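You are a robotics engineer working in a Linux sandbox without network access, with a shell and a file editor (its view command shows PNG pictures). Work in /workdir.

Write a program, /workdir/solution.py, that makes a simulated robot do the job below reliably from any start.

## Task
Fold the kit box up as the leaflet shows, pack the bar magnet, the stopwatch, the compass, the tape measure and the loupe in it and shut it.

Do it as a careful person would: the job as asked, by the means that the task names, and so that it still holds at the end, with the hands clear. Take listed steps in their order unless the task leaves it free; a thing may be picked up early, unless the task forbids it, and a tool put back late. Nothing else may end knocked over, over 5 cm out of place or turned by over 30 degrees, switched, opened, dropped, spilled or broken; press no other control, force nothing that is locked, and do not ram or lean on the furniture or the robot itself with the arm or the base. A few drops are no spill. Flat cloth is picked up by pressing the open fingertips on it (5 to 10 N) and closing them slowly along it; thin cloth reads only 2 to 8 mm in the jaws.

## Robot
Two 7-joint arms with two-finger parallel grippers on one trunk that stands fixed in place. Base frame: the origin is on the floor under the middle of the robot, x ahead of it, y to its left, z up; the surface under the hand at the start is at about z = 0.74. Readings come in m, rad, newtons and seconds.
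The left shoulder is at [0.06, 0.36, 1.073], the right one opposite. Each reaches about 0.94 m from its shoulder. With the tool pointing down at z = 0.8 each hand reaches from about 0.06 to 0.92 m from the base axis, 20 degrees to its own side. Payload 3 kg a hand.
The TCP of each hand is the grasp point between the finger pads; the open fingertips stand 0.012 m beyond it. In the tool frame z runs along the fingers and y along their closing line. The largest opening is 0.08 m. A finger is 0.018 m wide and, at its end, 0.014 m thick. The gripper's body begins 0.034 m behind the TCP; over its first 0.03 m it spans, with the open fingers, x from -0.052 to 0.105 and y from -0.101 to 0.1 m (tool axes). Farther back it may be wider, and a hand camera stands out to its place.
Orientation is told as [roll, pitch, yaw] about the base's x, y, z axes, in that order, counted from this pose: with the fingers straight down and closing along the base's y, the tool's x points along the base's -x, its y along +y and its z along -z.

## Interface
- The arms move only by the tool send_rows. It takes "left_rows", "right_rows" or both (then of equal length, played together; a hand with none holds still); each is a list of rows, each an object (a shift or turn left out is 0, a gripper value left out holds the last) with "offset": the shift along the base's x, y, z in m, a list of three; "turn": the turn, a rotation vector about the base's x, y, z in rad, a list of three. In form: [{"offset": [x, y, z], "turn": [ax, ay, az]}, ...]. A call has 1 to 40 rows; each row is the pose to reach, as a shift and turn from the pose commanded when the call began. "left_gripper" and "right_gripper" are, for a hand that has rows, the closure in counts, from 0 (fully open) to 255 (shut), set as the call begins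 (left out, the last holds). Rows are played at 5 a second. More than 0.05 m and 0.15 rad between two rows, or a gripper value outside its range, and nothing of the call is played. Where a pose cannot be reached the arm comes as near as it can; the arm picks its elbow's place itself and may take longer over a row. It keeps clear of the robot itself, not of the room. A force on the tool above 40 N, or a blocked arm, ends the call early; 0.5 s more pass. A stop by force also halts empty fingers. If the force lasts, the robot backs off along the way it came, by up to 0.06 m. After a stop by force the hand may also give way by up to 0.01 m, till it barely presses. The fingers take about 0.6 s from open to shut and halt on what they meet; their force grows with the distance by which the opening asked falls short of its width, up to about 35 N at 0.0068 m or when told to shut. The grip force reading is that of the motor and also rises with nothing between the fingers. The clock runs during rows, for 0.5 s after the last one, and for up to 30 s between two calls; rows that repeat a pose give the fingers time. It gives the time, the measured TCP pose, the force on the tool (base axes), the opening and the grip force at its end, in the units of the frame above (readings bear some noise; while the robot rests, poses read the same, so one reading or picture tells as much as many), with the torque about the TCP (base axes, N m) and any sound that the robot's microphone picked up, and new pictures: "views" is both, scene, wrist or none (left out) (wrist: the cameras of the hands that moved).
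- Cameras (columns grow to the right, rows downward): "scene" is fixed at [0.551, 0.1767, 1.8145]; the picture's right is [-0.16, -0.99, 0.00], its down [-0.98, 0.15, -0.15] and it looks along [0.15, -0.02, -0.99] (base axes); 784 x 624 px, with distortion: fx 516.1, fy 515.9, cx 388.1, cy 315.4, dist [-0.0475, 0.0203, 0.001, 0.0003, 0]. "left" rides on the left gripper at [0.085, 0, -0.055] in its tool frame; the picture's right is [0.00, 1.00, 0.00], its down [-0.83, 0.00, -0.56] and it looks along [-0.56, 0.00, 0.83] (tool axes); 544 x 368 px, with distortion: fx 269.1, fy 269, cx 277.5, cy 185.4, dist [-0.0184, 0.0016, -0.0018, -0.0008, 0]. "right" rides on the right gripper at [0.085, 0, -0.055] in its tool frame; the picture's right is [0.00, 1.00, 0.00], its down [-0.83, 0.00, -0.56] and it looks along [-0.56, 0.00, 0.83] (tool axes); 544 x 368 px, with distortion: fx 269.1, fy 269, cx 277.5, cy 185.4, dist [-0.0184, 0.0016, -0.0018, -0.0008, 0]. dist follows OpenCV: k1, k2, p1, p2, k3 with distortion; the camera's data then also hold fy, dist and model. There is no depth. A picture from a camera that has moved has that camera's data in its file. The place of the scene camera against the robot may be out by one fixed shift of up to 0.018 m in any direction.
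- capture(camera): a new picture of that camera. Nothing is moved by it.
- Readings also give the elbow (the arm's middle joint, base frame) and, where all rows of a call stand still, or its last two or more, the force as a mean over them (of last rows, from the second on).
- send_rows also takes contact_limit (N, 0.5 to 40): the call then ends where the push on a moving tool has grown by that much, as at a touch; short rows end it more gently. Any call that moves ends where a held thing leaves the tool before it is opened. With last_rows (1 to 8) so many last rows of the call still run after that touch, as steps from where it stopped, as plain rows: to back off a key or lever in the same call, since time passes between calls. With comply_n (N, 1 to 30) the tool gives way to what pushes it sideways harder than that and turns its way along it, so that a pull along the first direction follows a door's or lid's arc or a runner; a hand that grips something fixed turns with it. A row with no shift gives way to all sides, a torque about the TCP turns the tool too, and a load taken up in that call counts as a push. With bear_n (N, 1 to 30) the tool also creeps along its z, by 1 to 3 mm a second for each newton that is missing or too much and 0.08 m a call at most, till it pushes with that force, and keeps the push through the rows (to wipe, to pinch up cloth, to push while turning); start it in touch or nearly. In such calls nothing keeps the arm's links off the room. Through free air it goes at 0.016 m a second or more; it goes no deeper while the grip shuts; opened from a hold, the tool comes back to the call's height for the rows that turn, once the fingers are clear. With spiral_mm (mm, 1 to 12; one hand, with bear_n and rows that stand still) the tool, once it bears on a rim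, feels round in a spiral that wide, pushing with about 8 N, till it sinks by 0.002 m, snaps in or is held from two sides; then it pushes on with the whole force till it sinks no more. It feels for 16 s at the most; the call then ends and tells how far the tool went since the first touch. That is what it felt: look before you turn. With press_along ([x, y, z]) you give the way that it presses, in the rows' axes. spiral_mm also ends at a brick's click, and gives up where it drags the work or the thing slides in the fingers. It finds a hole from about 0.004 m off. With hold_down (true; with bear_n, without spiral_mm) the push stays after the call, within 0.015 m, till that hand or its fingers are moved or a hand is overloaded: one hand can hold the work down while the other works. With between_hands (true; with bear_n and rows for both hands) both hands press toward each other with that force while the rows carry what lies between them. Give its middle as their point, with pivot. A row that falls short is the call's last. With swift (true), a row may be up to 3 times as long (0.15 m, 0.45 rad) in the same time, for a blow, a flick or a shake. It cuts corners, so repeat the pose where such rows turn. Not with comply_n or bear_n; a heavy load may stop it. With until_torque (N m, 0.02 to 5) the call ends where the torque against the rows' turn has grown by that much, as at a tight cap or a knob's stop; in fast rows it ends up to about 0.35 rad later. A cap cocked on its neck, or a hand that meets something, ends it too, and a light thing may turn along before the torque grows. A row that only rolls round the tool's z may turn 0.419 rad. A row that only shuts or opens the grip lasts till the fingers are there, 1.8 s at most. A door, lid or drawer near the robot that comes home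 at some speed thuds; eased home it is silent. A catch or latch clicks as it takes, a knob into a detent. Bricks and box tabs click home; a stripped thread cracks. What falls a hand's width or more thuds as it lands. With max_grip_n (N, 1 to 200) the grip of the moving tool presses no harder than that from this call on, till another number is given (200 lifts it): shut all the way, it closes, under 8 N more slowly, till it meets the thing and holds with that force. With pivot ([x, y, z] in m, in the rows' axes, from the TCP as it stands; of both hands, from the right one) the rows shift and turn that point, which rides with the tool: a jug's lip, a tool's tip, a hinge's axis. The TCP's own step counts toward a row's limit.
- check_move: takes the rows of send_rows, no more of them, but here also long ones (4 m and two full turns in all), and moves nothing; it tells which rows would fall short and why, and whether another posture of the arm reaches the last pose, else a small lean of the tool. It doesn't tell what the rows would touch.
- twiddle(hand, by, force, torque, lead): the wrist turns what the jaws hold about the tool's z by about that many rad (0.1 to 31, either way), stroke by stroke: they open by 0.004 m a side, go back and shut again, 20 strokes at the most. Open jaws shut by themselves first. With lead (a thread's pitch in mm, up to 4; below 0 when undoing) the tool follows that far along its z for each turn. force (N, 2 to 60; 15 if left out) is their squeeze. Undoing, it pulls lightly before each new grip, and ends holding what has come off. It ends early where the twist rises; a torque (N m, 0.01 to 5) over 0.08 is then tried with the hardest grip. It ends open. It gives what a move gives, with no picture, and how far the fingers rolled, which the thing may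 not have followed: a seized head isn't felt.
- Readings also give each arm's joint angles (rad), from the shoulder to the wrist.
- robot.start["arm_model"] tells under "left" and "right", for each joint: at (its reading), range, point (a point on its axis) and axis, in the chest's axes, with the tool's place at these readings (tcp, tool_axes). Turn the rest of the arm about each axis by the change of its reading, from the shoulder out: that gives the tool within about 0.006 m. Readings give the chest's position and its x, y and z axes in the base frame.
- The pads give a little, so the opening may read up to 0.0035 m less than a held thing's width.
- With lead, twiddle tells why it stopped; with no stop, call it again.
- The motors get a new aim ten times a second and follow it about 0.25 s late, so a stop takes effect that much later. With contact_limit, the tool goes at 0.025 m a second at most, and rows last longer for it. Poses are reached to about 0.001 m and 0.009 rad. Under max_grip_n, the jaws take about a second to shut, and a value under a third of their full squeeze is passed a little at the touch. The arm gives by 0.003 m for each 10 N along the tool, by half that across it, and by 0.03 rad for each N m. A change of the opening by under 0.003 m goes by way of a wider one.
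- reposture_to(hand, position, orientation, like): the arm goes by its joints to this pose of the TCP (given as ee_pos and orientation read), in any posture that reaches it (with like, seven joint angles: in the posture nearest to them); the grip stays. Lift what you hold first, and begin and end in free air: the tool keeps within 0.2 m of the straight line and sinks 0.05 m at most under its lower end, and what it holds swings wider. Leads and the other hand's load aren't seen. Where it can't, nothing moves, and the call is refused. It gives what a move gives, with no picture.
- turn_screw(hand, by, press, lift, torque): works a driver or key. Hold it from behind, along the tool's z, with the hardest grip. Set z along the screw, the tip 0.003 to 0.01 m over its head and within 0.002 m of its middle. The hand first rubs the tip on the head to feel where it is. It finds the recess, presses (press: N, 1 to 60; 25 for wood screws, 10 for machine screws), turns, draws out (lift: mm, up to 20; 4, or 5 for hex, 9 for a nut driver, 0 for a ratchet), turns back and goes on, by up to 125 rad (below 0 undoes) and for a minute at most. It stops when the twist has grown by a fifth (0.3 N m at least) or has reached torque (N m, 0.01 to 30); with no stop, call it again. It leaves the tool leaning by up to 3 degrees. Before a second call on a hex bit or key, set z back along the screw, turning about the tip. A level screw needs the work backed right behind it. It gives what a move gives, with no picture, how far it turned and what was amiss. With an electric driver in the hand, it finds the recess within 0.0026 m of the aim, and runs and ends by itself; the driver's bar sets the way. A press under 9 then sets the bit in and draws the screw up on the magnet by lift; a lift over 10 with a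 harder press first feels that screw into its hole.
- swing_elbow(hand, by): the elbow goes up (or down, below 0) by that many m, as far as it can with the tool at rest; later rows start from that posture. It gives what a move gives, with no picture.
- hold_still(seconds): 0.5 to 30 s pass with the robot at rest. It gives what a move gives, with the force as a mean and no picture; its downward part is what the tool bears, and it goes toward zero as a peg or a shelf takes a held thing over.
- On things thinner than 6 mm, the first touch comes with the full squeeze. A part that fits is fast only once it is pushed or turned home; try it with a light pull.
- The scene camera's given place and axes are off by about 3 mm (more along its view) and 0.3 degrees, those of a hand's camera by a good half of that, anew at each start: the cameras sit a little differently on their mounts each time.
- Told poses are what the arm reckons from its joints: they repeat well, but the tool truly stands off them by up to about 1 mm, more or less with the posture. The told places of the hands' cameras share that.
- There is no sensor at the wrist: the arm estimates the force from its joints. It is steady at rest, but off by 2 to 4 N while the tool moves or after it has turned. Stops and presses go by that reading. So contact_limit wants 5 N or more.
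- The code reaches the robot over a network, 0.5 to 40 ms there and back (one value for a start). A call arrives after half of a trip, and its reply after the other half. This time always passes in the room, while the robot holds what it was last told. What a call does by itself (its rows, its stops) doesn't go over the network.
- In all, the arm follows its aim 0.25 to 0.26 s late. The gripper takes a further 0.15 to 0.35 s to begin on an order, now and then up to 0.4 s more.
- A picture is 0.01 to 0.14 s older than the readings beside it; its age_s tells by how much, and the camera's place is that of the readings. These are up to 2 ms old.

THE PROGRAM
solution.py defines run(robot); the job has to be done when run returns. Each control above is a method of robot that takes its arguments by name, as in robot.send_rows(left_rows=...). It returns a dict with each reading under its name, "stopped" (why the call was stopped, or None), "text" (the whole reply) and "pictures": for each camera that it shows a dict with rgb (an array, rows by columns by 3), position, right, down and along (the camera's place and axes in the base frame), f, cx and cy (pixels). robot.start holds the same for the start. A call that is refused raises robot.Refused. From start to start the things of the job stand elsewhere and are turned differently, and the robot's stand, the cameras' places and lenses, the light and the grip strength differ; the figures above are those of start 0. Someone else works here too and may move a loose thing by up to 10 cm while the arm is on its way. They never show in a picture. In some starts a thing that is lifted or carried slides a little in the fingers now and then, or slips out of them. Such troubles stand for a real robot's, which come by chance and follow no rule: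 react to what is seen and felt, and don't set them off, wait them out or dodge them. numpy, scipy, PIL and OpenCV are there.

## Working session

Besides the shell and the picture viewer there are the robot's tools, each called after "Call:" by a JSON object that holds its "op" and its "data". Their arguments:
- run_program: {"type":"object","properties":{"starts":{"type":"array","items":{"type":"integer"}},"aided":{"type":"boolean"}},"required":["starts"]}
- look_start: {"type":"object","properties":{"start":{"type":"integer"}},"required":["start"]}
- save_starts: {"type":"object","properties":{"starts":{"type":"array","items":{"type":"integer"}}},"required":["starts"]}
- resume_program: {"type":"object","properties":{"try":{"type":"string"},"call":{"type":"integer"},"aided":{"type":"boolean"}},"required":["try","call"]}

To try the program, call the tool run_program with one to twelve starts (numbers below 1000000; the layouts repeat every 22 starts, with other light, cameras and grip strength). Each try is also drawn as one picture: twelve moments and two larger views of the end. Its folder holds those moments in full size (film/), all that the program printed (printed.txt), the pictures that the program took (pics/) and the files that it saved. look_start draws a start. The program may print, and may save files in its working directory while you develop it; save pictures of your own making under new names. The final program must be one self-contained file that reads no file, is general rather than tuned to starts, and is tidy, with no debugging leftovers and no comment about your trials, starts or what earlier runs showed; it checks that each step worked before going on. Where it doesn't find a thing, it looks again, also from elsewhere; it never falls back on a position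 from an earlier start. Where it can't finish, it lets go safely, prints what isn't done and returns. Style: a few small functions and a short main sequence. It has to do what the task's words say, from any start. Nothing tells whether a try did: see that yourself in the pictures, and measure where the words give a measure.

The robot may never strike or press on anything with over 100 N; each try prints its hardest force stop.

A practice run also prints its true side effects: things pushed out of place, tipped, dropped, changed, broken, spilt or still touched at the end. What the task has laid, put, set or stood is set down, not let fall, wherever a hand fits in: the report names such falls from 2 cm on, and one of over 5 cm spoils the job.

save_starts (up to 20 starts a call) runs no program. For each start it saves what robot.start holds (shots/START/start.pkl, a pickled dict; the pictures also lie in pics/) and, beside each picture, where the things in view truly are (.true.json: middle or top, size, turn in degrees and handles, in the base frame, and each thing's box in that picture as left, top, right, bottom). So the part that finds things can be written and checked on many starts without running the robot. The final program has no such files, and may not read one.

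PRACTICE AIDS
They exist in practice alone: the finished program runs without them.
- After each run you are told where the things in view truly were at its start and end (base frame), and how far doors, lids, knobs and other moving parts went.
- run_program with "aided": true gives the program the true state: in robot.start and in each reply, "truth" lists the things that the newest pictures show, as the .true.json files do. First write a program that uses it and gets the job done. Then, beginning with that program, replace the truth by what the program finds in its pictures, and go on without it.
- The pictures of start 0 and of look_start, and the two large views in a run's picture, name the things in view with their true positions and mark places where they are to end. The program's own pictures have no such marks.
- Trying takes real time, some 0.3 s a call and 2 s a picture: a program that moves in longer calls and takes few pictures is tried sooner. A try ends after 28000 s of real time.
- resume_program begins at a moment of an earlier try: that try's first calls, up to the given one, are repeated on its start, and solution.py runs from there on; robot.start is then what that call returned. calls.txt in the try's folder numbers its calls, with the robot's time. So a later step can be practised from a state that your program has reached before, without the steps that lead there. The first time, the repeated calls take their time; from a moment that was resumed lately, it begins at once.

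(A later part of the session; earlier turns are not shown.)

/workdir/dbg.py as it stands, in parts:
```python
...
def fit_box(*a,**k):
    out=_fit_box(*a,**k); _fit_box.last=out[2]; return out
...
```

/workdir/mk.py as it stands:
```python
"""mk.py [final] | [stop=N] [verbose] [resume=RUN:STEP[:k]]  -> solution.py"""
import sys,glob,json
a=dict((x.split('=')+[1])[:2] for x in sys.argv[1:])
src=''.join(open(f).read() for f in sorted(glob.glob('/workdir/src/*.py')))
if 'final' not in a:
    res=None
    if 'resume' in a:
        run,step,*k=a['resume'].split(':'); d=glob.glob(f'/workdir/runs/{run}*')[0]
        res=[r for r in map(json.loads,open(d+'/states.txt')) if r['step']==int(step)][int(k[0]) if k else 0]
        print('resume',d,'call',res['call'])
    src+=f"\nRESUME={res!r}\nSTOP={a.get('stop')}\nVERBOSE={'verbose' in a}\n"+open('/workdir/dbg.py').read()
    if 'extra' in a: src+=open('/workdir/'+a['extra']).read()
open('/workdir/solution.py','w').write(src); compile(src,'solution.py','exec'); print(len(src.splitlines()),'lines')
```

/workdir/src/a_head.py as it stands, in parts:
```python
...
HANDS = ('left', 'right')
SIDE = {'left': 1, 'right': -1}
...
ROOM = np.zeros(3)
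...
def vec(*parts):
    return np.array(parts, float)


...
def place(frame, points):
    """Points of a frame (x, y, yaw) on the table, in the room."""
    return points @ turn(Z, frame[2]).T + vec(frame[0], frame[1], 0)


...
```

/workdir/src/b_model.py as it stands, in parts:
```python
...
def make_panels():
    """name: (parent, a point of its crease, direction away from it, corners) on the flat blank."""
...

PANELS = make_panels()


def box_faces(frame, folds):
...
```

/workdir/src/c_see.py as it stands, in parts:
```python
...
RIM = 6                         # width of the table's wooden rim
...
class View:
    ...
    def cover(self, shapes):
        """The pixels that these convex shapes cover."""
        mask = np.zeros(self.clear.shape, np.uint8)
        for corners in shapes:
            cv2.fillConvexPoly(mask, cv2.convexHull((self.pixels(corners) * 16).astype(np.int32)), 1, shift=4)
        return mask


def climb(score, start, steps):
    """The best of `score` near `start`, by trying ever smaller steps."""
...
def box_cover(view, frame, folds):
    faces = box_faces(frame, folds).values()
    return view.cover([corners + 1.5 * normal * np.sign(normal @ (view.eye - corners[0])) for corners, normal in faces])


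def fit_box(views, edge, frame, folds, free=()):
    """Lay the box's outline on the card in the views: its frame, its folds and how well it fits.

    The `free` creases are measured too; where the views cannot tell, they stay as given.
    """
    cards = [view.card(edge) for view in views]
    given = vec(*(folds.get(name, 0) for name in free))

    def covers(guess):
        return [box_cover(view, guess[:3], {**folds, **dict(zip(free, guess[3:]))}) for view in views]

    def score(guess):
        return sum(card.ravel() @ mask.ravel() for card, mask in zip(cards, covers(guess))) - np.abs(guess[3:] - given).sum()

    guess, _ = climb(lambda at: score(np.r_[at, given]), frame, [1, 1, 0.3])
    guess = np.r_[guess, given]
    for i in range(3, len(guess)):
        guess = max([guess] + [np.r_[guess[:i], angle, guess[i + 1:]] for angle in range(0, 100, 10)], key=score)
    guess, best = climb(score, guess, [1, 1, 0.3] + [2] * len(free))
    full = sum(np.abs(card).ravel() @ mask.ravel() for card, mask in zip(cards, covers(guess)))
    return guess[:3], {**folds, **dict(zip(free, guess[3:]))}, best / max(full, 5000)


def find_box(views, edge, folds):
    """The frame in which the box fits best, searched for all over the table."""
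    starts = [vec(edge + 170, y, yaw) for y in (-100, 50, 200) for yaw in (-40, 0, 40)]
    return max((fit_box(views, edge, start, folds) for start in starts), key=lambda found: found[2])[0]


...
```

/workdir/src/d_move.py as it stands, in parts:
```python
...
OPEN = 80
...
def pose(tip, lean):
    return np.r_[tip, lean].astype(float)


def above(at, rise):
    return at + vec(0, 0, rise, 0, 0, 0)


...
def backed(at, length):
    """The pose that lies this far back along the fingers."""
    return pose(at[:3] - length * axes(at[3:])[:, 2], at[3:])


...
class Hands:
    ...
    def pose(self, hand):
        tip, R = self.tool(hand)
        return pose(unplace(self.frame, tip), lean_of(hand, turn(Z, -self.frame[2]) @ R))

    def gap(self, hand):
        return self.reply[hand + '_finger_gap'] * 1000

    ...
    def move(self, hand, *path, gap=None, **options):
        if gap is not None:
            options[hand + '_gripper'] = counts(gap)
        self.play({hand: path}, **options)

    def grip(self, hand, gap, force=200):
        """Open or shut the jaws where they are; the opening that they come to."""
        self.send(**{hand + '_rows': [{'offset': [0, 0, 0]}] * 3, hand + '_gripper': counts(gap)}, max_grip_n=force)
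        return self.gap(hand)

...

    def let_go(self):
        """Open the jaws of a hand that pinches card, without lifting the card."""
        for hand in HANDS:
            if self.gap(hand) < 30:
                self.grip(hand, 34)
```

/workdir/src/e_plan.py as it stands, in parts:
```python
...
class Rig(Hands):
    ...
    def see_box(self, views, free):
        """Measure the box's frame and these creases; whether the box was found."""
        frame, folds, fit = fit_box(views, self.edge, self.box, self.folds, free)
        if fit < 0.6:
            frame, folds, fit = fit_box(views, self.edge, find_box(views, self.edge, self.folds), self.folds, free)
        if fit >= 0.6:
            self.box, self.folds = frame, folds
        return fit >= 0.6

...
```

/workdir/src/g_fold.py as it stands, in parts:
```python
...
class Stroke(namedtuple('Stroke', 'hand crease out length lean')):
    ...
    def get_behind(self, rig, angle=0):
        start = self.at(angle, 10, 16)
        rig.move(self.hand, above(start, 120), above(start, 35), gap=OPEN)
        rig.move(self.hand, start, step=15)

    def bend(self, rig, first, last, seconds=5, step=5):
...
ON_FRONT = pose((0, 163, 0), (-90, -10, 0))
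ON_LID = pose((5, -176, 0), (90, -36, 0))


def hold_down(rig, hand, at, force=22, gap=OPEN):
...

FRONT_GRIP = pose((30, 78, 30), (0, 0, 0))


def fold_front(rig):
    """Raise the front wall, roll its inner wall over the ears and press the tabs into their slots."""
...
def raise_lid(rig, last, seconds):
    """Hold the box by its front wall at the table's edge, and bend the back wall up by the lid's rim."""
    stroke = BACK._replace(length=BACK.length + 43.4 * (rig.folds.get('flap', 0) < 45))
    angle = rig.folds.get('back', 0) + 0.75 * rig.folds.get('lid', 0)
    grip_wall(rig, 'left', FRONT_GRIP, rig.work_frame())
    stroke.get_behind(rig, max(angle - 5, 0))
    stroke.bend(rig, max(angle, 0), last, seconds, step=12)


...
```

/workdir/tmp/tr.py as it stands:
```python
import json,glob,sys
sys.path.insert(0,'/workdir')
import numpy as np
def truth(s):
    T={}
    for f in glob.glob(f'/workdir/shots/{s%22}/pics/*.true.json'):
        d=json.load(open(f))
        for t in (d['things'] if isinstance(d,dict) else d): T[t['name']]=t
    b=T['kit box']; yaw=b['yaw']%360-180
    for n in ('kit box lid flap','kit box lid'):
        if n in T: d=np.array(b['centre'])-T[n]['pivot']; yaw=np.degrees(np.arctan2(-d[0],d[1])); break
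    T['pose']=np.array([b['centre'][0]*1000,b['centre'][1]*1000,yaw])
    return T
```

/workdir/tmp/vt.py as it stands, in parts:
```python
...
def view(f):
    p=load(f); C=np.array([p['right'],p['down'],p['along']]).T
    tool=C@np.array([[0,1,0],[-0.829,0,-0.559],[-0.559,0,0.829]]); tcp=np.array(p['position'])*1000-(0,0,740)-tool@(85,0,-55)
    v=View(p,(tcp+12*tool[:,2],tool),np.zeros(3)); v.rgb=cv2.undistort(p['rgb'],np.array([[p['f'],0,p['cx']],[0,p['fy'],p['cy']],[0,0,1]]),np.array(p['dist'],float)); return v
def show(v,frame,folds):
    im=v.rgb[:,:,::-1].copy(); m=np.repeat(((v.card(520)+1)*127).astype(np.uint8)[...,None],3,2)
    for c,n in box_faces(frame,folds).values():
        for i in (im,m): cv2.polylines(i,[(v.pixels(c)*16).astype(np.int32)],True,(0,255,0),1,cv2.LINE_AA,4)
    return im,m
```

```bash
cd /workdir && cut -c1-220 runs/038_start109/printed.txt | head -75
```

```text
== 9 fold the far wing in (call 256, t=0)
  margin (82, -250) [(0, 0), (4, 0), (8, 0), (12, 0), (16, 0), (24, 0)]
  see 281 fit 0.88 box [563.   46.5  -0.6] err [ 3.   2.5 -0.6] tilt 0 FW=83 | true FS=89 NFE=90 FFE=90 fro=89 top=87 inn=92 FW=86 fla=1
== 10 fold the near wing and the flap in (call 281, t=579)
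  margin (-82, -254) [(0, 0), (4, 0), (8, 0), (12, 0), (16, 0), (24, 0)]
  margin (-61, -285.6) [(0, 0), (4, 0), (8, 0), (12, 0), (16, 0), (24, 0)]
  see 317 fit 0.85 box [563.   52.5  -0.4] err [ 3.   0.5 -0.4] tilt 0 NW=99 fla=75 | true NFE=90 FFE=90 fro=89 top=87 inn=92 NW=85 FW=86 fla=80
== 11 set the box wholly on the table (call 317, t=644)
  see 327 fit 0.99 box [625.   40.   -0.3] err [ 0.   1.  -0.3] tilt 0 bac=-1 | true NFE=90 FFE=90 fro=90 top=85 inn=94 NW=85 FW=86 fla=80
== 12 pack the bar magnet (call 327, t=659)
  see 331 fit 0.99 box [626.   39.5  -0.1] err [ 1.   0.5 -0.1] tilt 0  | true 
  things 331 bar (725,343) e1,2 stop(929,-301) e1,5 comp(589,281) e-0,1 tape(838,291) e2,2 loup(620,-337) e1,1
  things 335 bar (726,342) e2,1
  carry 338 bar magnet left [ 726.   342.1    5.  -101.8   -0.2   -0.2] gap 17.9 -> [577.9   3.6  12.  -59.2   0.    0. ] box [-48. -36.]
== 12 pack the bar magnet (call 343, t=690)
  see 347 fit 0.92 box [625.   39.5  -0.3] err [ 2.   0.5 -0.3] tilt 0  | true 
  things 347 bar (578,1) e1,-1 stop(928,-303) e-0,3 comp(589,281) e-0,1 tape(837,290) e1,1 loup(620,-336) e1,2
== 13 pack the stopwatch (call 347, t=694)
  see 351 fit 0.92 box [625.   39.   -0.4] err [ 2.   0.  -0.4] tilt 0  | true 
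  things 351 bar (579,1) e2,-1 stop(928,-303) e-0,3 comp(589,281) e0,1 tape(840,291) e4,2 loup(620,-337) e1,1
  things 356 stop(924,-301) e-4,5
  carry 359 stopwatch right [ 923.9 -301.5    9.9  157.6  -15.4  -33. ] gap 47.7 -> [ 819.  -300.    10.4  157.6  -15.4  -33. ] box [ 196.7 -337.5]
== 13 pack the stopwatch (call 364, t=723)
  see 369 fit 0.92 box [625.   39.5  -0.3] err [ 2.   0.5 -0.3] tilt 0  | true 
  things 369 bar (579,-0) e2,-2 stop(820,-299) e-3,5 comp(589,281) e0,1 tape(839,291) e3,2 loup(621,-337) e2,1
  things 373 stop(819,-300) e-4,4
  carry 376 stopwatch right [ 819.1 -300.3    5.6  -42.2   -0.2   -0. ] gap 48.3 -> [631.   34.5  12.   -8.3   0.    0. ] box [ 6. -5.]
== 13 pack the stopwatch (call 381, t=757)
  see 385 fit 0.86 box [624.5  39.5  -0.1] err [ 1.5  0.5 -0.1] tilt 0  | true 
  things 385 bar (578,1) e1,-1 stop(631,34) e-5,1 comp(589,281) e-0,1 tape(839,290) e3,1 loup(620,-336) e1,2
== 14 pack the compass (call 385, t=761)
  see 389 fit 0.86 box [624.5  39.   -0.3] err [ 1.5  0.  -0.3] tilt 0  | true 
  things 389 bar (578,1) e1,-1 stop(632,35) e-4,2 comp(589,281) e-0,1 tape(837,291) e1,2 loup(619,-336) e0,2
  things 393 comp(590,281) e1,1
  carry 396 compass left [589.3 281.1   5.4 -39.   -0.    0.2] gap 43.4 -> [678.6  61.7  12.    6.7   0.    0. ] box [54. 23.]
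== 14 pack the compass (call 401, t=787)
  see 405 fit 0.82 box [625.   42.5   0.6] err [ 1.   0.5 -0.4] tilt 0  | true 
  things 405 bar (580,2) e2,-2 stop(632,37) e-4,2 comp(680,65) e1,0 tape(838,292) e2,3 loup(620,-336) e1,2
== 15 pack the tape measure (call 405, t=792)
  see 409 fit 0.82 box [625.5  42.    0.6] err [ 1.5  0.  -0.4] tilt 0  | true 
  things 409 bar (579,3) e1,-1 stop(632,37) e-4,2 comp(680,65) e1,-0 tape(840,291) e4,2 loup(620,-336) e1,2
  things 413 tape(838,289) e2,-0
  carry 416 tape measure left [838.2 288.3   3.9 -43.9  -0.    0.3] gap 46.4 -> [592.1  78.7  12.  -72.4   0.    0. ] box [-33.  37.]
== 15 pack the tape measure (call 421, t=821)
  see 425 fit 0.75 box [624.   42.5   0.9] err [ 2.   0.5 -0.1] tilt 0  | true 
  things 425 bar (579,2) e2,-2 stop(632,36) e-4,1 comp(679,65) e1,-1 tape(591,85) e1,5 loup(620,-336) e1,2
== 16 pack the loupe (call 425, t=825)
  see 429 fit 0.75 box [624.   42.    0.9] err [ 2.   0.  -0.1] tilt 0  | true 
  things 429 bar (578,2) e1,-2 stop(631,37) e-5,2 comp(679,65) e1,-1 tape(591,86) e1,6 loup(620,-336) e1,2
  things 433 loup(620,-336) e1,2
  carry 436 loupe right [ 619.9 -335.4    5.2   73.8   -0.    -0.1] gap 33.8 -> [665.8  -8.3  12.   91.9   0.    0. ] box [ 41. -51.]
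== 16 pack the loupe (call 441, t=854)
  see 445 fit 0.70 box [629.5  41.5   2.2] err [2.5 0.5 0.2] tilt 0  | true 
  things 445 bar (583,1) e2,-2 stop(636,36) e-4,1 comp(683,66) e1,-0 tape(595,83) e1,4 loup(674,-15) e5,-5
== 17 stand the lid up (call 445, t=859)
  see 449 fit 0.71 box [628.5  42.    1.8] err [ 1.5  1.  -0.2] tilt 0 bac=-1 | true NFE=90 FFE=90 NBE=92 fro=89 top=85 inn=94 lid=-1 NW=85 FW=86 fla=80
   ! 454 send_rows ['stopped in row 22 (right hand): the force on the tool passed its limit at 44 N (the readings are from after the stop); the commanded pose is now the measured one']
stopped in row 22 (right hand): the force on the tool passed its limit at 44 N (the readings are from after the stop); the commanded pose is now the measured one
  see 459 fit 0.50 box [561.  40.   0.] err [ 0. -2. -1.] tilt 0  | true 
  see 463 fit 0.49 box [561.  40.   0.] err [ 0. -2. -1.] tilt 0  | true 
  see 467 fit 0.72 box [444.5   9.5  37.6] err [-116.5  -32.5   36.6] tilt 0  | true 
== 17 stand the lid up (call 467, t=895)
  see 471 fit 0.52 box [444.5   9.5  37.6] err [-116.5  -32.5   36.6] tilt 0 bac=-1 | true NFE=90 FFE=90 fro=90 top=83 inn=96 lid=-2 NW=84 FW=86 fla=66
  see 475 fit 0.66 box [ 567.5 -135.   -86.2] err [   6.5 -177.   -87.2] tilt 0 bac=48 | true NFE=90 FFE=90 fro=90 top=83 inn=96 lid=-2 NW=84 FW=86 fla=66
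   ! 476 send_rows ['left hand out of reach, approached as far as the arm can: row 13 (row 13: the arm would meet the other arm; short by 0.016 m and 0.052 rad)']
a pose is out of reach
   ! 477 send_rows ['left hand out of reach, approached as far as the arm can: row 1 (row 1: the arm would meet the other arm; short by 0.012 m and 0.0 rad)']
a pose is out of reach
Could not stand the lid up: it did not work in 3 tries.
Not done: stand the lid up; shut the lid
   ! 478 send_rows ['left hand out of reach, approached as far as the arm can: row 1 (row 1: the arm would meet the other arm; short by 0.024 m and 0.0 rad)']
END t 913.9
```

View /workdir/runs/038_start109/film.png

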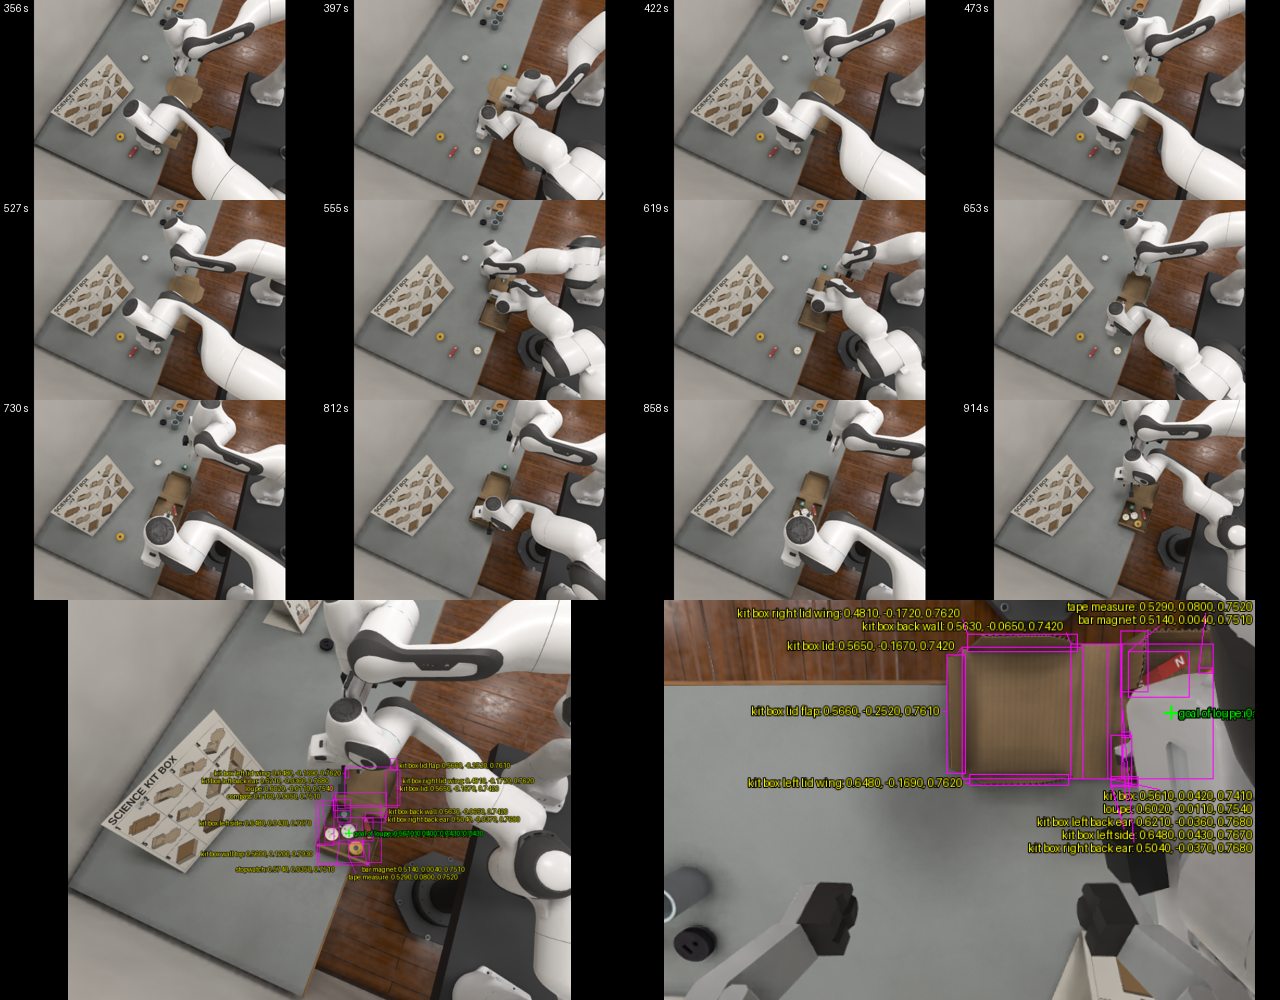

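```bash
cd /workdir && cat tmp/vt.py; ls runs/038_start109/pics | grep png | tail -16; tail -2 runs/038_start109/states.txt | cut -c1-700
```

```text
from tr import *
from lib import load
exec(''.join(open(f'/workdir/src/{n}.py').read() for n in ('a_head','b_model','c_see')))
np.set_printoptions(precision=1,suppress=True,linewidth=200)
def view(f):
    p=load(f); C=np.array([p['right'],p['down'],p['along']]).T
    tool=C@np.array([[0,1,0],[-0.829,0,-0.559],[-0.559,0,0.829]]); tcp=np.array(p['position'])*1000-(0,0,740)-tool@(85,0,-55)
    v=View(p,(tcp+12*tool[:,2],tool),np.zeros(3)); v.rgb=cv2.undistort(p['rgb'],np.array([[p['f'],0,p['cx']],[0,p['fy'],p['cy']],[0,0,1]]),np.array(p['dist'],float)); return v
def show(v,frame,folds):
    im=v.rgb[:,:,::-1].copy(); m=np.repeat(((v.card(520)+1)*127).astype(np.uint8)[...,None],3,2)
    for c,n in box_faces(frame,folds).values():
        for i in (im,m): cv2.polylines(i,[(v.pixels(c)*16).astype(np.int32)],True,(0,255,0),1,cv2.LINE_AA,4)
    return im,m
484_right.png
488_right.png
500_left.png
501_right.png
504_left.png
505_right.png
514_left.png
515_right.png
518_left.png
519_right.png
522_left.png
523_right.png
526_left.png
527_right.png
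531_left.png
532_right.png
{"step": 17, "call": 445, "edge": 519.0, "box": [629.5, 41.5, 2.25], "frame": [0.0, 0.0, 0.0], "folds": {"far side": 89.0, "near side": 92.0, "near front ear": 90.0, "far front ear": 90.0, "near back ear": 90.0, "far back ear": 86.0, "top": 90.0, "inner": 90.0, "front": 92.0, "back": -1.0, "lid": 8.0, "far wing": 83.0, "near wing": 86.0, "flap": 75.0}, "clicks": 2, "clutter": "78daed9d2f58724dd7c5df6030180c0683816030180c0683816030180c0683816030180c040381402010080683814030100c040281402010080402814020100c062fd2fbed7df633336736f7f71effcc79f076fddad4b9d6b5f7acf9b3e63fff01000000000000000000000000000000000000000000000000000000000000000000000000000000000000000000000000000000000000000000000000000000
{"step": 17, "call": 467, "edge": 519.0, "box": [444.5, 9.5, 37.60000000000001], "frame": [444.5, 9.5, 37.60000000000001], "folds": {"far side": 89.0, "near side": 92.0, "near front ear": 90.0, "far front ear": 90.0, "near back ear": 90.0, "far back ear": 86.0, "top": 90.0, "inner": 90.0, "front": 92.0, "back": -1.0, "lid": 8.0, "far wing": 83.0, "near wing": 86.0, "flap": 75.0}, "clicks": 2, "clutter": "78daed9d2f58724dd7c5df6030180c0683816030180c0683816030180c0683816030180c040381402010080683814030100c040281402010080402814020100c062fd2fbed7df633336736f7f71effcc79f076fddad4b9d6b5f7acf9b3e63fff0100000000000000000000000000000000000000000000000000000000000000000000000000000000000000000000000000
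```

```bash
cd /workdir/tmp && cat > t6.py <<'E'
from vt import *
import json
st=[json.loads(l) for l in open('/workdir/runs/038_start109/states.txt')][-1]; F=st['folds']
d='/workdir/runs/038_start109/pics/'
rows=[]
for a,fr in (('504',(627,41,2)),('514',(561,42,1)),('518',(561,42,1)),('522',(561,42,1))):
    vs=[view(f'{d}{a}_left.png'),view(f'{d}{int(a)+1}_right.png')]
    print(a,fit_box(vs,519,vec(*fr),F)[::2])
    rows.append(np.hstack([x for v in vs for x in show(v,vec(*fr),F)]))
cv2.imwrite('s.png',cv2.resize(np.vstack(rows),None,fx=0.7,fy=0.7,interpolation=cv2.INTER_AREA))
E
python3 t6.py
```

```text
504 (array([628.5,  41.5,   2. ]), np.float64(0.7084089883921917))
514 (array([564.5,  40.5,   0.1]), np.float64(0.4989208801436958))
518 (array([564.,  39.,   1.]), np.float64(0.4837295554198697))
522 (array([563. ,  40. ,   0.1]), np.float64(0.5842197226201222))
```

View /workdir/tmp/s.png

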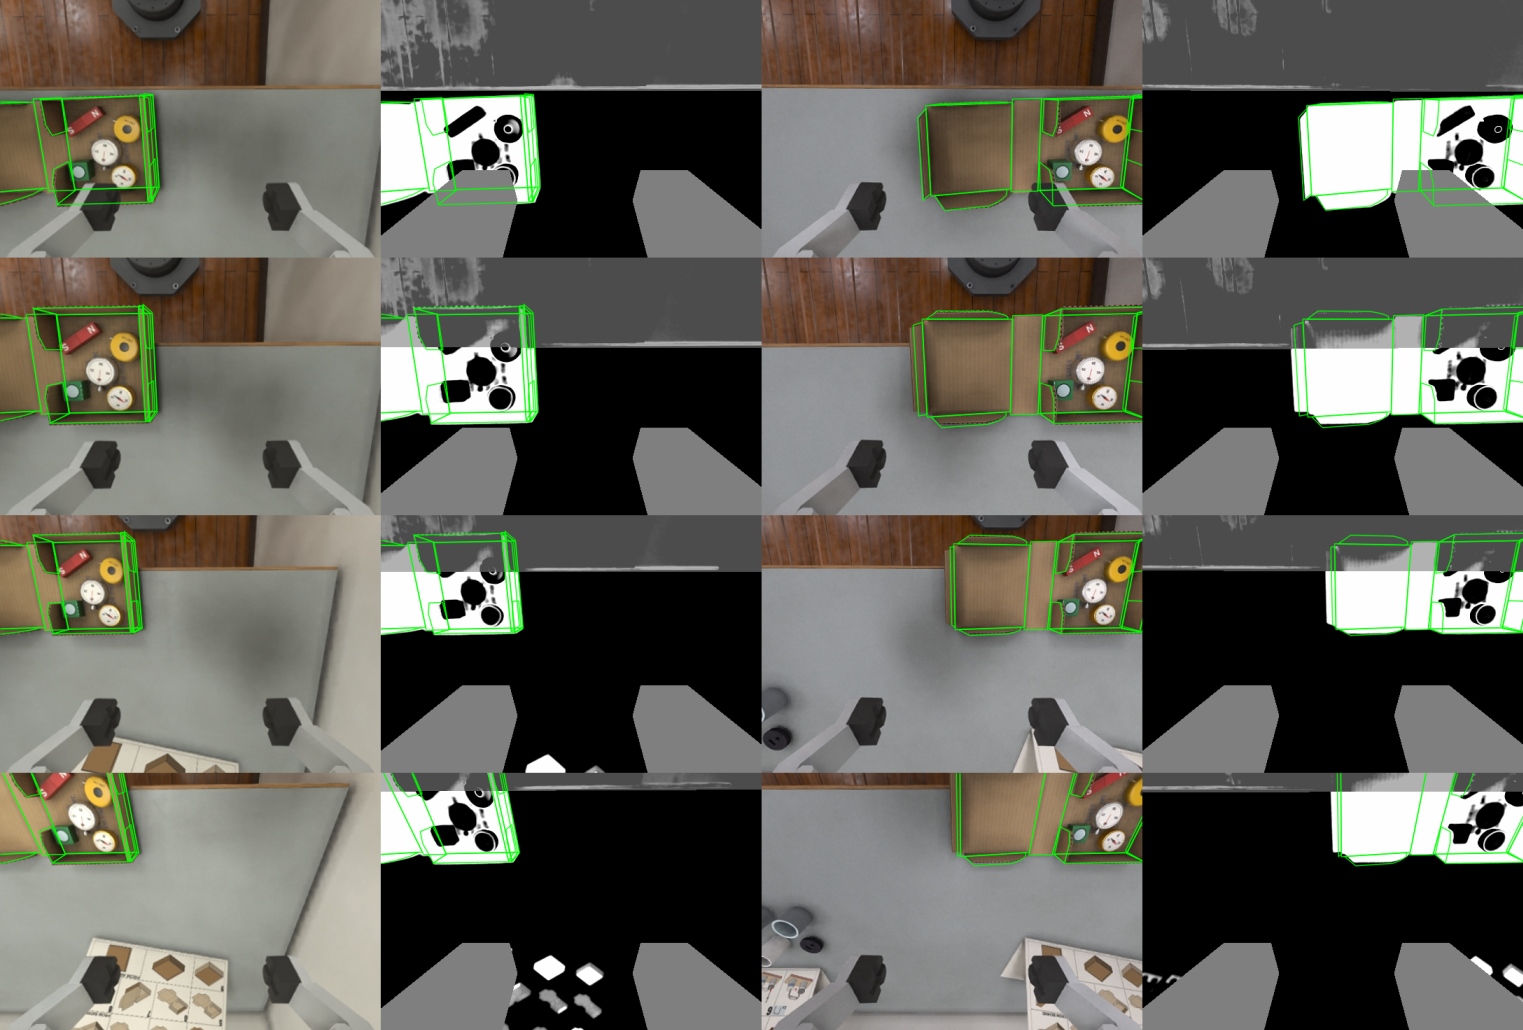

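```bash
cd /workdir && cat > ed.py <<'E'
def sub(f,a,b):
    f='/workdir/src/'+f+'.py'; s=open(f).read(); assert s.count(a)==1,(f,s.count(a),a); open(f,'w').write(s.replace(a,b))
E
python3 - <<'E'
from ed import sub
sub('c_see','''def fit_box(views, edge, frame, folds, free=()):''','''def agreement(views, edge, frame, folds):
    """How well the box's outline agrees with the card seen over the table, up to 1. Things may lie in the box."""
    right = total = 0
    for view in views:
        card = view.card(edge) * (view.ground[..., 0] > edge + RIM + 4)
        card = np.where(view.cover([place(frame, CONTENTS)]), np.maximum(card, 0), card)
        mask = box_cover(view, frame, folds)
        halo = cv2.dilate(mask, np.ones((61, 61))) - mask
        right += (card * mask).sum() - (np.maximum(card, 0) * halo).sum()
        total += (np.abs(card) * mask).sum()
    return right / max(total, 5000)


def fit_box(views, edge, frame, folds, free=()):''')
sub('c_see','''    def covers(guess):
        return [box_cover(view, guess[:3], {**folds, **dict(zip(free, guess[3:]))}) for view in views]

    def score(guess):
        return sum(card.ravel() @ mask.ravel() for card, mask in zip(cards, covers(guess))) - np.abs(guess[3:] - given).sum()
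''','''    def state(guess):
        return guess[:3], {**folds, **dict(zip(free, guess[3:]))}

    def score(guess):
        covered = sum(card.ravel() @ box_cover(view, *state(guess)).ravel() for card, view in zip(cards, views))
        return covered - np.abs(guess[3:] - given).sum()
''')
sub('c_see','''    guess, best = climb(score, guess, [1, 1, 0.3] + [2] * len(free))
    full = sum(np.abs(card).ravel() @ mask.ravel() for card, mask in zip(cards, covers(guess)))
    return guess[:3], {**folds, **dict(zip(free, guess[3:]))}, best / max(full, 5000)
''','''    guess, _ = climb(score, guess, [1, 1, 0.3] + [2] * len(free))
    return *state(guess), agreement(views, edge, *state(guess))
''')
sub('b_model','''PANELS = make_panels()
''','''PANELS = make_panels()
CONTENTS = np.array(list(product((-84, 84), (-78, 74), (3, 25))))
''')
sub('g_fold','''        rig.move(self.hand, above(start, 120), above(start, 35), gap=OPEN)
        rig.move(self.hand, start, step=15)
''','''        rig.move(self.hand, above(backed(start, 65), 60), backed(start, 65), gap=OPEN)
        rig.move(self.hand, start, step=15)
''')
sub('g_fold','''FRONT_GRIP = pose((30, 78, 30), (0, 0, 0))


''','')
sub('g_fold','''ON_LID = pose((5, -176, 0), (90, -36, 0))
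''','''ON_LID = pose((5, -176, 0), (90, -36, 0))
BY_FAR_SIDE = pose((86.6, 28, 31), (-90, -12, 0))
''')
s=open('src/g_fold.py').read().replace('FRONT_GRIP','BY_FAR_SIDE').replace('Hold the box by its front wall at','Hold the box by its far side at'); open('src/g_fold.py','w').write(s)
sub('d_move','''    def let_go(self):
        """Open the jaws of a hand that pinches card, without lifting the card."""
        for hand in HANDS:
            if self.gap(hand) < 30:
                self.grip(hand, 34)
''','''    def come_free(self):
        """Let go of any card and part the hands, one at a time and each as far as it can."""
        self.frame = ROOM
        for hand in HANDS:
            if self.gap(hand) < 30:
                self.grip(hand, 34)
        for hand in HANDS * 2:
            at = self.pose(hand)
            clear = backed(at, max(130 - at[2], 0))
            with suppress(Trouble):
                self.move(hand, clear, clear + (0, max(160 - clear[1] * SIDE[hand], 0) * SIDE[hand], 0, 0, 0, 0), step=15)
''')
s=open('src/h_run.py').read().replace('let_go','come_free'); open('src/h_run.py','w').write(s)
E
cd tmp && cat > t7.py <<'E'
from vt import *
import json,glob,sys
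st=[json.loads(l) for l in open('/workdir/runs/038_start109/states.txt')][-1]; F=st['folds']
d='/workdir/runs/038_start109/pics/'
for a,fr in (('504',(627,41,2)),('514',(561,42,1)),('518',(561,42,1)),('522',(561,42,1)),('526',(561,42,1))):
    vs=[view(f'{d}{a}_left.png'),view(f'{d}{int(a)+1}_right.png')]
    print(a,fit_box(vs,519,vec(*fr),F)[::2], 'find',find_box(vs,519,F),'wrong',[round(agreement(vs,519,vec(*w),F),2) for w in ((444,9,37),(567,-135,-86),vec(*fr)+(10,0,0),vec(*fr)+(0,15,0),vec(*fr)+(0,0,5))])
E
python3 - <<'E'
s=open('vt.py').read()
print('ok')
E
python3 t7.py
```

```text
ok
504 (array([628.5,  41.5,   2. ]), np.float32(0.9794603)) find [628.5  41.5   2. ] wrong [np.float32(-0.1), np.float32(0.31), np.float32(0.88), np.float32(0.9), np.float32(0.84)]
514 (array([564.5,  40.5,   0.1]), np.float32(0.962699)) find [564.5  40.5   0. ] wrong [np.float32(0.61), np.float32(0.61), np.float32(0.84), np.float32(0.87), np.float32(0.83)]
518 (array([564.,  39.,   1.]), np.float32(0.9571904)) find [564.5  39.5   0.3] wrong [np.float32(0.53), np.float32(0.65), np.float32(0.84), np.float32(0.88), np.float32(0.83)]
522 (array([563. ,  40. ,   0.1]), np.float32(0.9619581)) find [563.   40.   -0.1] wrong [np.float32(0.6), np.float32(0.56), np.float32(0.84), np.float32(0.86), np.float32(0.84)]
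526 (array([564.5,  41. ,   0.4]), np.float32(0.9555193)) find [564.5  41.    0.4] wrong [np.float32(0.6), np.float32(0.61), np.float32(0.84), np.float32(0.87), np.float32(0.83)]
```

```bash
cd /workdir && sed -i 's/fit < 0\.6/fit < 0.75/; s/fit >= 0\.6/fit >= 0.75/' src/e_plan.py && grep -n "0\.75" src/e_plan.py && python3 mk.py resume=038:17 verbose
```

```text
56:        if fit < 0.75:
58:        if fit >= 0.75:
60:        return fit >= 0.75
resume /workdir/runs/038_start109 call 445
1192 lines
```

Call:
{"op": "resume_program", "data": {"try": "038_start109", "call": 445, "aided": true}}

```text
start 109: the program ran to its end; ended at 967 s after 48 calls; force stops 3, the hardest at 47 N; side effects: none; picture: runs/039_start109/film.png
truly, at the start (base frame, m): kit box middle [0.716, 0.028, 0.741], turned -177.0 degrees; bar magnet middle [0.724, 0.341, 0.748], turned -102.0 degrees; kit box inside top [0.716, 0.026, 0.743], turned -177.0 degrees; stopwatch middle [0.928, -0.306, 0.748], turned -134.0 degrees; compass middle [0.584, 0.251, 0.748], turned -62.0 degrees; tape measure middle [0.836, 0.289, 0.749], turned -85.0 degrees; loupe middle [0.619, -0.338, 0.751], turned -105.0 degrees; kit box right front ear middle [0.598, 0.129, 0.741], turned to -0.0 degrees (shut 90.0, open 0.0); kit box inner wall middle [0.707, 0.192, 0.741], turned to -0.0 degrees (shut 90.0, open 0.0); kit box wall top middle [0.709, 0.164, 0.741], turned to -0.0 degrees (shut 90.0, open 0.0); kit box front wall middle [0.71, 0.135, 0.741], turned to -0.0 degrees (shut 90.0, open 0.0); kit box right lid wing middle [0.625, -0.19, 0.741], turned to 0.0 degrees (shut 90.0, open 0.0); kit box right side middle [0.604, 0.022, 0.741], turned to 0.0 degrees (shut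 90.0, open 0.0); kit box right back ear middle [0.609, -0.085, 0.741], turned to 0.0 degrees (shut 90.0, open 0.0); kit box left front ear middle [0.822, 0.141, 0.741], turned to -0.0 degrees (shut 90.0, open 0.0); kit box lid middle [0.726, -0.181, 0.741], turned to 0.0 degrees (shut 90.0, open 0.0)
truly, at the end (base frame, m): kit box middle [0.632, 0.127, 0.741], turned 178.0 degrees; bar magnet middle [0.728, 0.341, 0.748], turned -102.0 degrees; kit box inside top [0.632, 0.125, 0.743], turned 178.0 degrees; stopwatch middle [0.644, 0.117, 0.751], turned -101.0 degrees; compass middle [0.589, 0.28, 0.748], turned -62.0 degrees; tape measure middle [0.836, 0.289, 0.749], turned -85.0 degrees; loupe middle [0.671, 0.073, 0.754], turned -90.0 degrees; kit box lid flap middle [0.626, -0.097, 0.894], turned to 79.3 degrees (shut 90.0, open 0.0); kit box wall top middle [0.635, 0.206, 0.793], turned to 85.3 degrees (shut 90.0, open 0.0); kit box front wall middle [0.635, 0.209, 0.767], turned to 89.5 degrees (shut 90.0, open 0.0); kit box inner wall middle [0.635, 0.202, 0.768], turned to 93.8 degrees (shut 90.0, open 0.0); kit box right front ear middle [0.577, 0.207, 0.768], turned to 89.6 degrees (shut 90.0, open 0.0); kit box left front ear middle [0.692, 0.204, 0.767], turned to 89.6 degrees (shut 90.0, open 0.0); kit box lid middle [0.627, -0.05, 0.826], turned to 0.0 degrees (shut 90.0, open 0.0); kit box right lid wing middle [0.544, -0.037, 0.843], turned to 84.5 degrees (shut 90.0, open 0.0); kit box left lid wing middle [0.711, -0.042, 0.843], turned to 86.2 degrees (shut 90.0, open 0.0)
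truly, parts that move: kit box right front ear turns from 90 (shut) to 0 (open) degrees: -0 at the start, -0 to 89.6 on the way, 89.6 at the end; kit box inner wall turns from 90 (shut) to 0 (open) degrees: -0 at the start, -0 to 93.9 on the way, 93.8 at the end; kit box wall top turns from 90 (shut) to 0 (open) degrees: -0 at the start, -0 to 86.9 on the way, 85.3 at the end; kit box front wall turns from 90 (shut) to 0 (open) degrees: -0 at the start, -0 to 89.5 on the way, 89.5 at the end; kit box right lid wing turns from 90 (shut) to 0 (open) degrees: 0 at the start, 0 to 145.3 on the way, 84.5 at the end; kit box right side turns from 90 (shut) to 0 (open) degrees: 0 at the start, 0 to 89.1 on the way, 88.9 at the end; kit box right back ear turns from 90 (shut) to 0 (open) degrees: 0 at the start, 0 to 92 on the way, 91.6 at the end; kit box left front ear turns from 90 (shut) to 0 (open) degrees: -0 at the start, -0 to 89.6 on the way, 89.6 at the end
se is now the measured one']
     483 l [641.5 368.8 141.6] F[-0.7  0.7  1.5] g79.5 | r [ 619.7 -212.4  221.9] F[ 1.8  5.1 -3.2] g79.5
stopped in row 22 (left hand): the arm was blocked (hand on something outside); the commanded pose is now the measured one
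   ! 484 send_rows ['the left wrist leant on something, up to 15 N', 'hardest press of base, trunk or arm so far: 36 N']
     484 l [641.8 369.  141.6] F[-1.6  0.9  1.5] g79.5
   ! 485 send_rows ['the left wrist leant on something, up to 5 N', 'hardest press of base, trunk or arm so far: 36 N']
     485 r [ 619.1 -211.   222.2] F[ 2.   4.7 -2.9] g79.5
   ! 486 send_rows ['the left wrist leant on something, up to 5 N', 'hardest press of base, trunk or arm so far: 36 N']
     486 l [641.8 369.  141.6] F[-1.5  1.1  1.4] g79.5
   ! 487 send_rows ['the left wrist leant on something, up to 5 N', 'hardest press of base, trunk or arm so far: 36 N']
     487 r [ 619.1 -211.   222.2] F[ 1.8  4.5 -2.6] g79.5
   ! 488 send_rows ['the left wrist leant on something, up to 32 N', 'hardest press of base, trunk or arm so far: 36 N', 'stopped in row 2 (left hand): the arm was blocked; the commanded pose is now the measured one']
     488 l [639.9 367.5 144.4] F[-0.4  1.7  1.3] g79.5 | r [ 619.  -210.9  222.3] F[ 1.3  5.1 -3.8] g79.5
stopped in row 2 (left hand): the arm was blocked; the commanded pose is now the measured one
Could not shut the lid: it did not work in 3 tries.
Not done: shut the lid
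   ! 489 send_rows ['the left wrist leant on something, up to 5 N', 'hardest press of base, trunk or arm so far: 36 N']
     489 l [639.9 367.6 144.2] F[-0.4  1.1  2. ] g79.5
   ! 490 send_rows ['the left wrist leant on something, up to 4 N', 'hardest press of base, trunk or arm so far: 36 N']
     490 r [ 619.  -211.   222.3] F[ 1.5  5.2 -3.9] g79.5
   ! 491 send_rows ['the left wrist leant on something, up to 5 N', 'hardest press of base, trunk or arm so far: 36 N']
     491 l [639.9 367.6 144.2] F[-0.4  0.9  2.1] g79.5
   ! 492 send_rows ['the left wrist leant on something, up to 5 N', 'hardest press of base, trunk or arm so far: 36 N']
     492 r [ 619.  -211.   222.3] F[ 1.4  5.4 -3.9] g79.5
   ! 493 send_rows ['the left wrist leant on something, up to 17 N', 'hardest press of base, trunk or arm so far: 36 N', 'stopped in row 2 (left hand): the arm was blocked; the commanded pose is now the measured one']
     493 l [638.4 367.  146.9] F[-0.7 -0.4  1.8] g79.5 | r [ 619.1 -210.8  222.2] F[ 1.6  4.5 -3.9] g79.5
END t 967.0
```

```bash
cd /workdir && cut -c1-260 runs/039_start109/printed.txt | head -62; sed -n '440,450p' runs/039_start109/calls.txt; sed -n '260,275p' runs/038_start109/calls.txt; wc -l runs/038_start109/calls.txt
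```

```text
== 17 stand the lid up (call 445, t=0)
     446 l [598.5 195.3 254.3] F[ 0.2 -1.4 -2.8] g80.0 | r [ 599.2 -195.3  253.2] F[-1.1  2.9 -3.4] g79.5
  see 449 fit 0.99 box [630.5  39.    1.1] err [0.5 1.  0.1] tilt 0 bac=-2 | true NFE=90 FFE=90 NBE=92 fro=89 top=86 inn=94 bac=4 lid=-1 NW=85 FW=86 fla=79
     450 l [716.6  70.4 111.9] F[-0.7  0.3  2.6] g46.1
     451 l [716.7  71.5  42.8] F[-0.4  0.9  1.6] g46.1
     452 l [716.5  71.4  42.8] F[-0.2  0.6  1.5] g2.6
     453 l [647.8  70.6  42.9] F[ 1.3 -0.9  2. ] g2.6
     454 r [ 452.7 -288.2   49.2] F[ 1.2  1.1 -0.2] g79.5
     455 r [ 453.5 -261.2  -10.8] F[0.9 1.2 1.2] g79.5
     456 r [453.1 -57.  203. ] F[ 1.  -0.3 -0.5] g79.5
     458 r [ 452.8 -225.4  150.3] F[0.9 1.4 0.2] g79.5
     459 r [ 452.3 -224.9  210.2] F[ 1.8  1.6 -0.4] g79.5
     460 l [715.4  70.9  42.7] F[-0.3 -1.3  3.8] g2.6
     461 l [715.3  70.6  42. ] F[-0.3  0.9  1.9] g39.7
     462 l [715.1  70.1 132.7] F[ 1.  -0.8  1.6] g39.7
     463 l [599.  195.5 253.7] F[ 2.1 -2.6 -0.8] g79.5 | r [ 598.6 -195.2  253.4] F[ 1.   2.2 -3.8] g79.5
  see 466 fit 0.91 box [628.   24.5  -0.9] err [  0.  -14.5  -0.9] tilt 0 bac=39 lid=3 | true NFE=90 FFE=90 fro=90 top=85 inn=94 NW=84 FW=86 fla=79
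== 18 shut the lid (call 466, t=903)
     467 l [632.1 298.5 134.7] F[-1.8  0.3  2.2] g79.5 | r [ 622.5 -298.3   71.4] F[ 0.4  4.3 -3.2] g79.5
     468 r [ 626.5 -109.9  165.7] F[ 1.7  3.7 -3.5] g79.5
     469 r [627.2 -31.7  79.4] F[ 1.7  3.3 -2.8] g79.5
     470 l [629.6 120.7 112.7] F[-1.6  2.1  1.2] g79.5
     471 l [629.   96.8 102. ] F[-1.   1.5  2.5] g79.5
     472 l [629.6 102.8  74.6] F[-1.6 -0.2  4.3] g79.5 | r [626.8 -31.5  61.7] F[ 0.8  3.4 -2.9] g79.5
     473 l [629.1 105.2  74.8] F[-1.3  0.1  2.3] g79.5 | r [627.2 -31.5  58.6] F[ 1.3  5.5 -2.4] g79.5
     474 l [630.5 169.2  93.9] F[-1.2  0.1  1.9] g79.5
     475 r [626.7 -31.1  44.9] F[ 1.9  3.9 -2.8] g79.5
     477 r [626.4 -90.8 164.2] F[ 0.2  3.7 -2.6] g79.5
     479 l [599.3 195.  254.3] F[ 2.5 -1.8 -2. ] g79.5 | r [ 598.8 -195.3  254. ] F[-0.1  3.6 -3.7] g79.5
  see 482 fit 0.94 box [632.5 110.5  -2.2] err [  0.5 -16.5  -0.2] tilt 0 bac=-2 lid=60 | true NS=89 FS=90 NFE=90 fro=90 top=85 inn=94 NW=84 FW=86 fla=79
== 18 shut the lid (call 482, t=953)
   ! 483 send_rows ['the left wrist leant on something, up to 40 N', 'hardest press of base, trunk or arm so far: 36 N', 'stopped in row 22 (left hand): the arm was blocked (hand on something outside); the commanded pose is now the measured one']
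     483 l [641.5 368.8 141.6] F[-0.7  0.7  1.5] g79.5 | r [ 619.7 -212.4  221.9] F[ 1.8  5.1 -3.2] g79.5
stopped in row 22 (left hand): the arm was blocked (hand on something outside); the commanded pose is now the measured one
   ! 484 send_rows ['the left wrist leant on something, up to 15 N', 'hardest press of base, trunk or arm so far: 36 N']
     484 l [641.8 369.  141.6] F[-1.6  0.9  1.5] g79.5
   ! 485 send_rows ['the left wrist leant on something, up to 5 N', 'hardest press of base, trunk or arm so far: 36 N']
     485 r [ 619.1 -211.   222.2] F[ 2.   4.7 -2.9] g79.5
   ! 486 send_rows ['the left wrist leant on something, up to 5 N', 'hardest press of base, trunk or arm so far: 36 N']
     486 l [641.8 369.  141.6] F[-1.5  1.1  1.4] g79.5
   ! 487 send_rows ['the left wrist leant on something, up to 5 N', 'hardest press of base, trunk or arm so far: 36 N']
     487 r [ 619.1 -211.   222.2] F[ 1.8  4.5 -2.6] g79.5
   ! 488 send_rows ['the left wrist leant on something, up to 32 N', 'hardest press of base, trunk or arm so far: 36 N', 'stopped in row 2 (left hand): the arm was blocked; the commanded pose is now the measured one']
     488 l [639.9 367.5 144.4] F[-0.4  1.7  1.3] g79.5 | r [ 619.  -210.9  222.3] F[ 1.3  5.1 -3.8] g79.5
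stopped in row 2 (left hand): the arm was blocked; the commanded pose is now the measured one
Could not shut the lid: it did not work in 3 tries.
Not done: shut the lid
   ! 489 send_rows ['the left wrist leant on something, up to 5 N', 'hardest press of base, trunk or arm so far: 36 N']
     489 l [639.9 367.6 144.2] F[-0.4  1.1  2. ] g79.5
   ! 490 send_rows ['the left wrist leant on something, up to 4 N', 'hardest press of base, trunk or arm so far: 36 N']
     490 r [ 619.  -211.   222.3] F[ 1.5  5.2 -3.9] g79.5
   ! 491 send_rows ['the left wrist leant on something, up to 5 N', 'hardest press of base, trunk or arm so far: 36 N']
     491 l [639.9 367.6 144.2] F[-0.4  0.9  2.1] g79.5
   ! 492 send_rows ['the left wrist leant on something, up to 5 N', 'hardest press of base, trunk or arm so far: 36 N']
     492 r [ 619.  -211.   222.3] F[ 1.4  5.4 -3.9] g79.5
   ! 493 send_rows ['the left wrist leant on something, up to 17 N', 'hardest press of base, trunk or arm so far: 36 N', 'stopped in row 2 (left hand): the arm was blocked; the commanded pose is now the measured one']
     493 l [638.4 367.  146.9] F[-0.7 -0.4  1.8] g79.5 | r [ 619.1 -210.8  222.2] F[ 1.6  4.5 -3.9] g79.5
END t 967.0
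440 850.9 s send_rows
441 852.4 s send_rows
442 856.4 s send_rows
443 857.4 s hold_still
444 857.4 s capture
445 857.5 s capture
446 859.9 s send_rows
447 860.9 s hold_still
448 860.9 s capture
449 861.0 s capture
450 865.2 s send_rows
260 539.1 s send_rows
261 540.4 s send_rows
262 543.1 s send_rows
263 544.6 s send_rows
264 548.4 s send_rows
265 549.3 s send_rows
266 551.4 s send_rows
267 555.2 s send_rows
268 555.2 s check_move
269 555.2 s check_move
270 555.3 s check_move
271 555.3 s check_move
272 555.4 s check_move
273 555.4 s check_move
274 560.9 s send_rows
275 566.5 s hold_still
478 runs/038_start109/calls.txt
```

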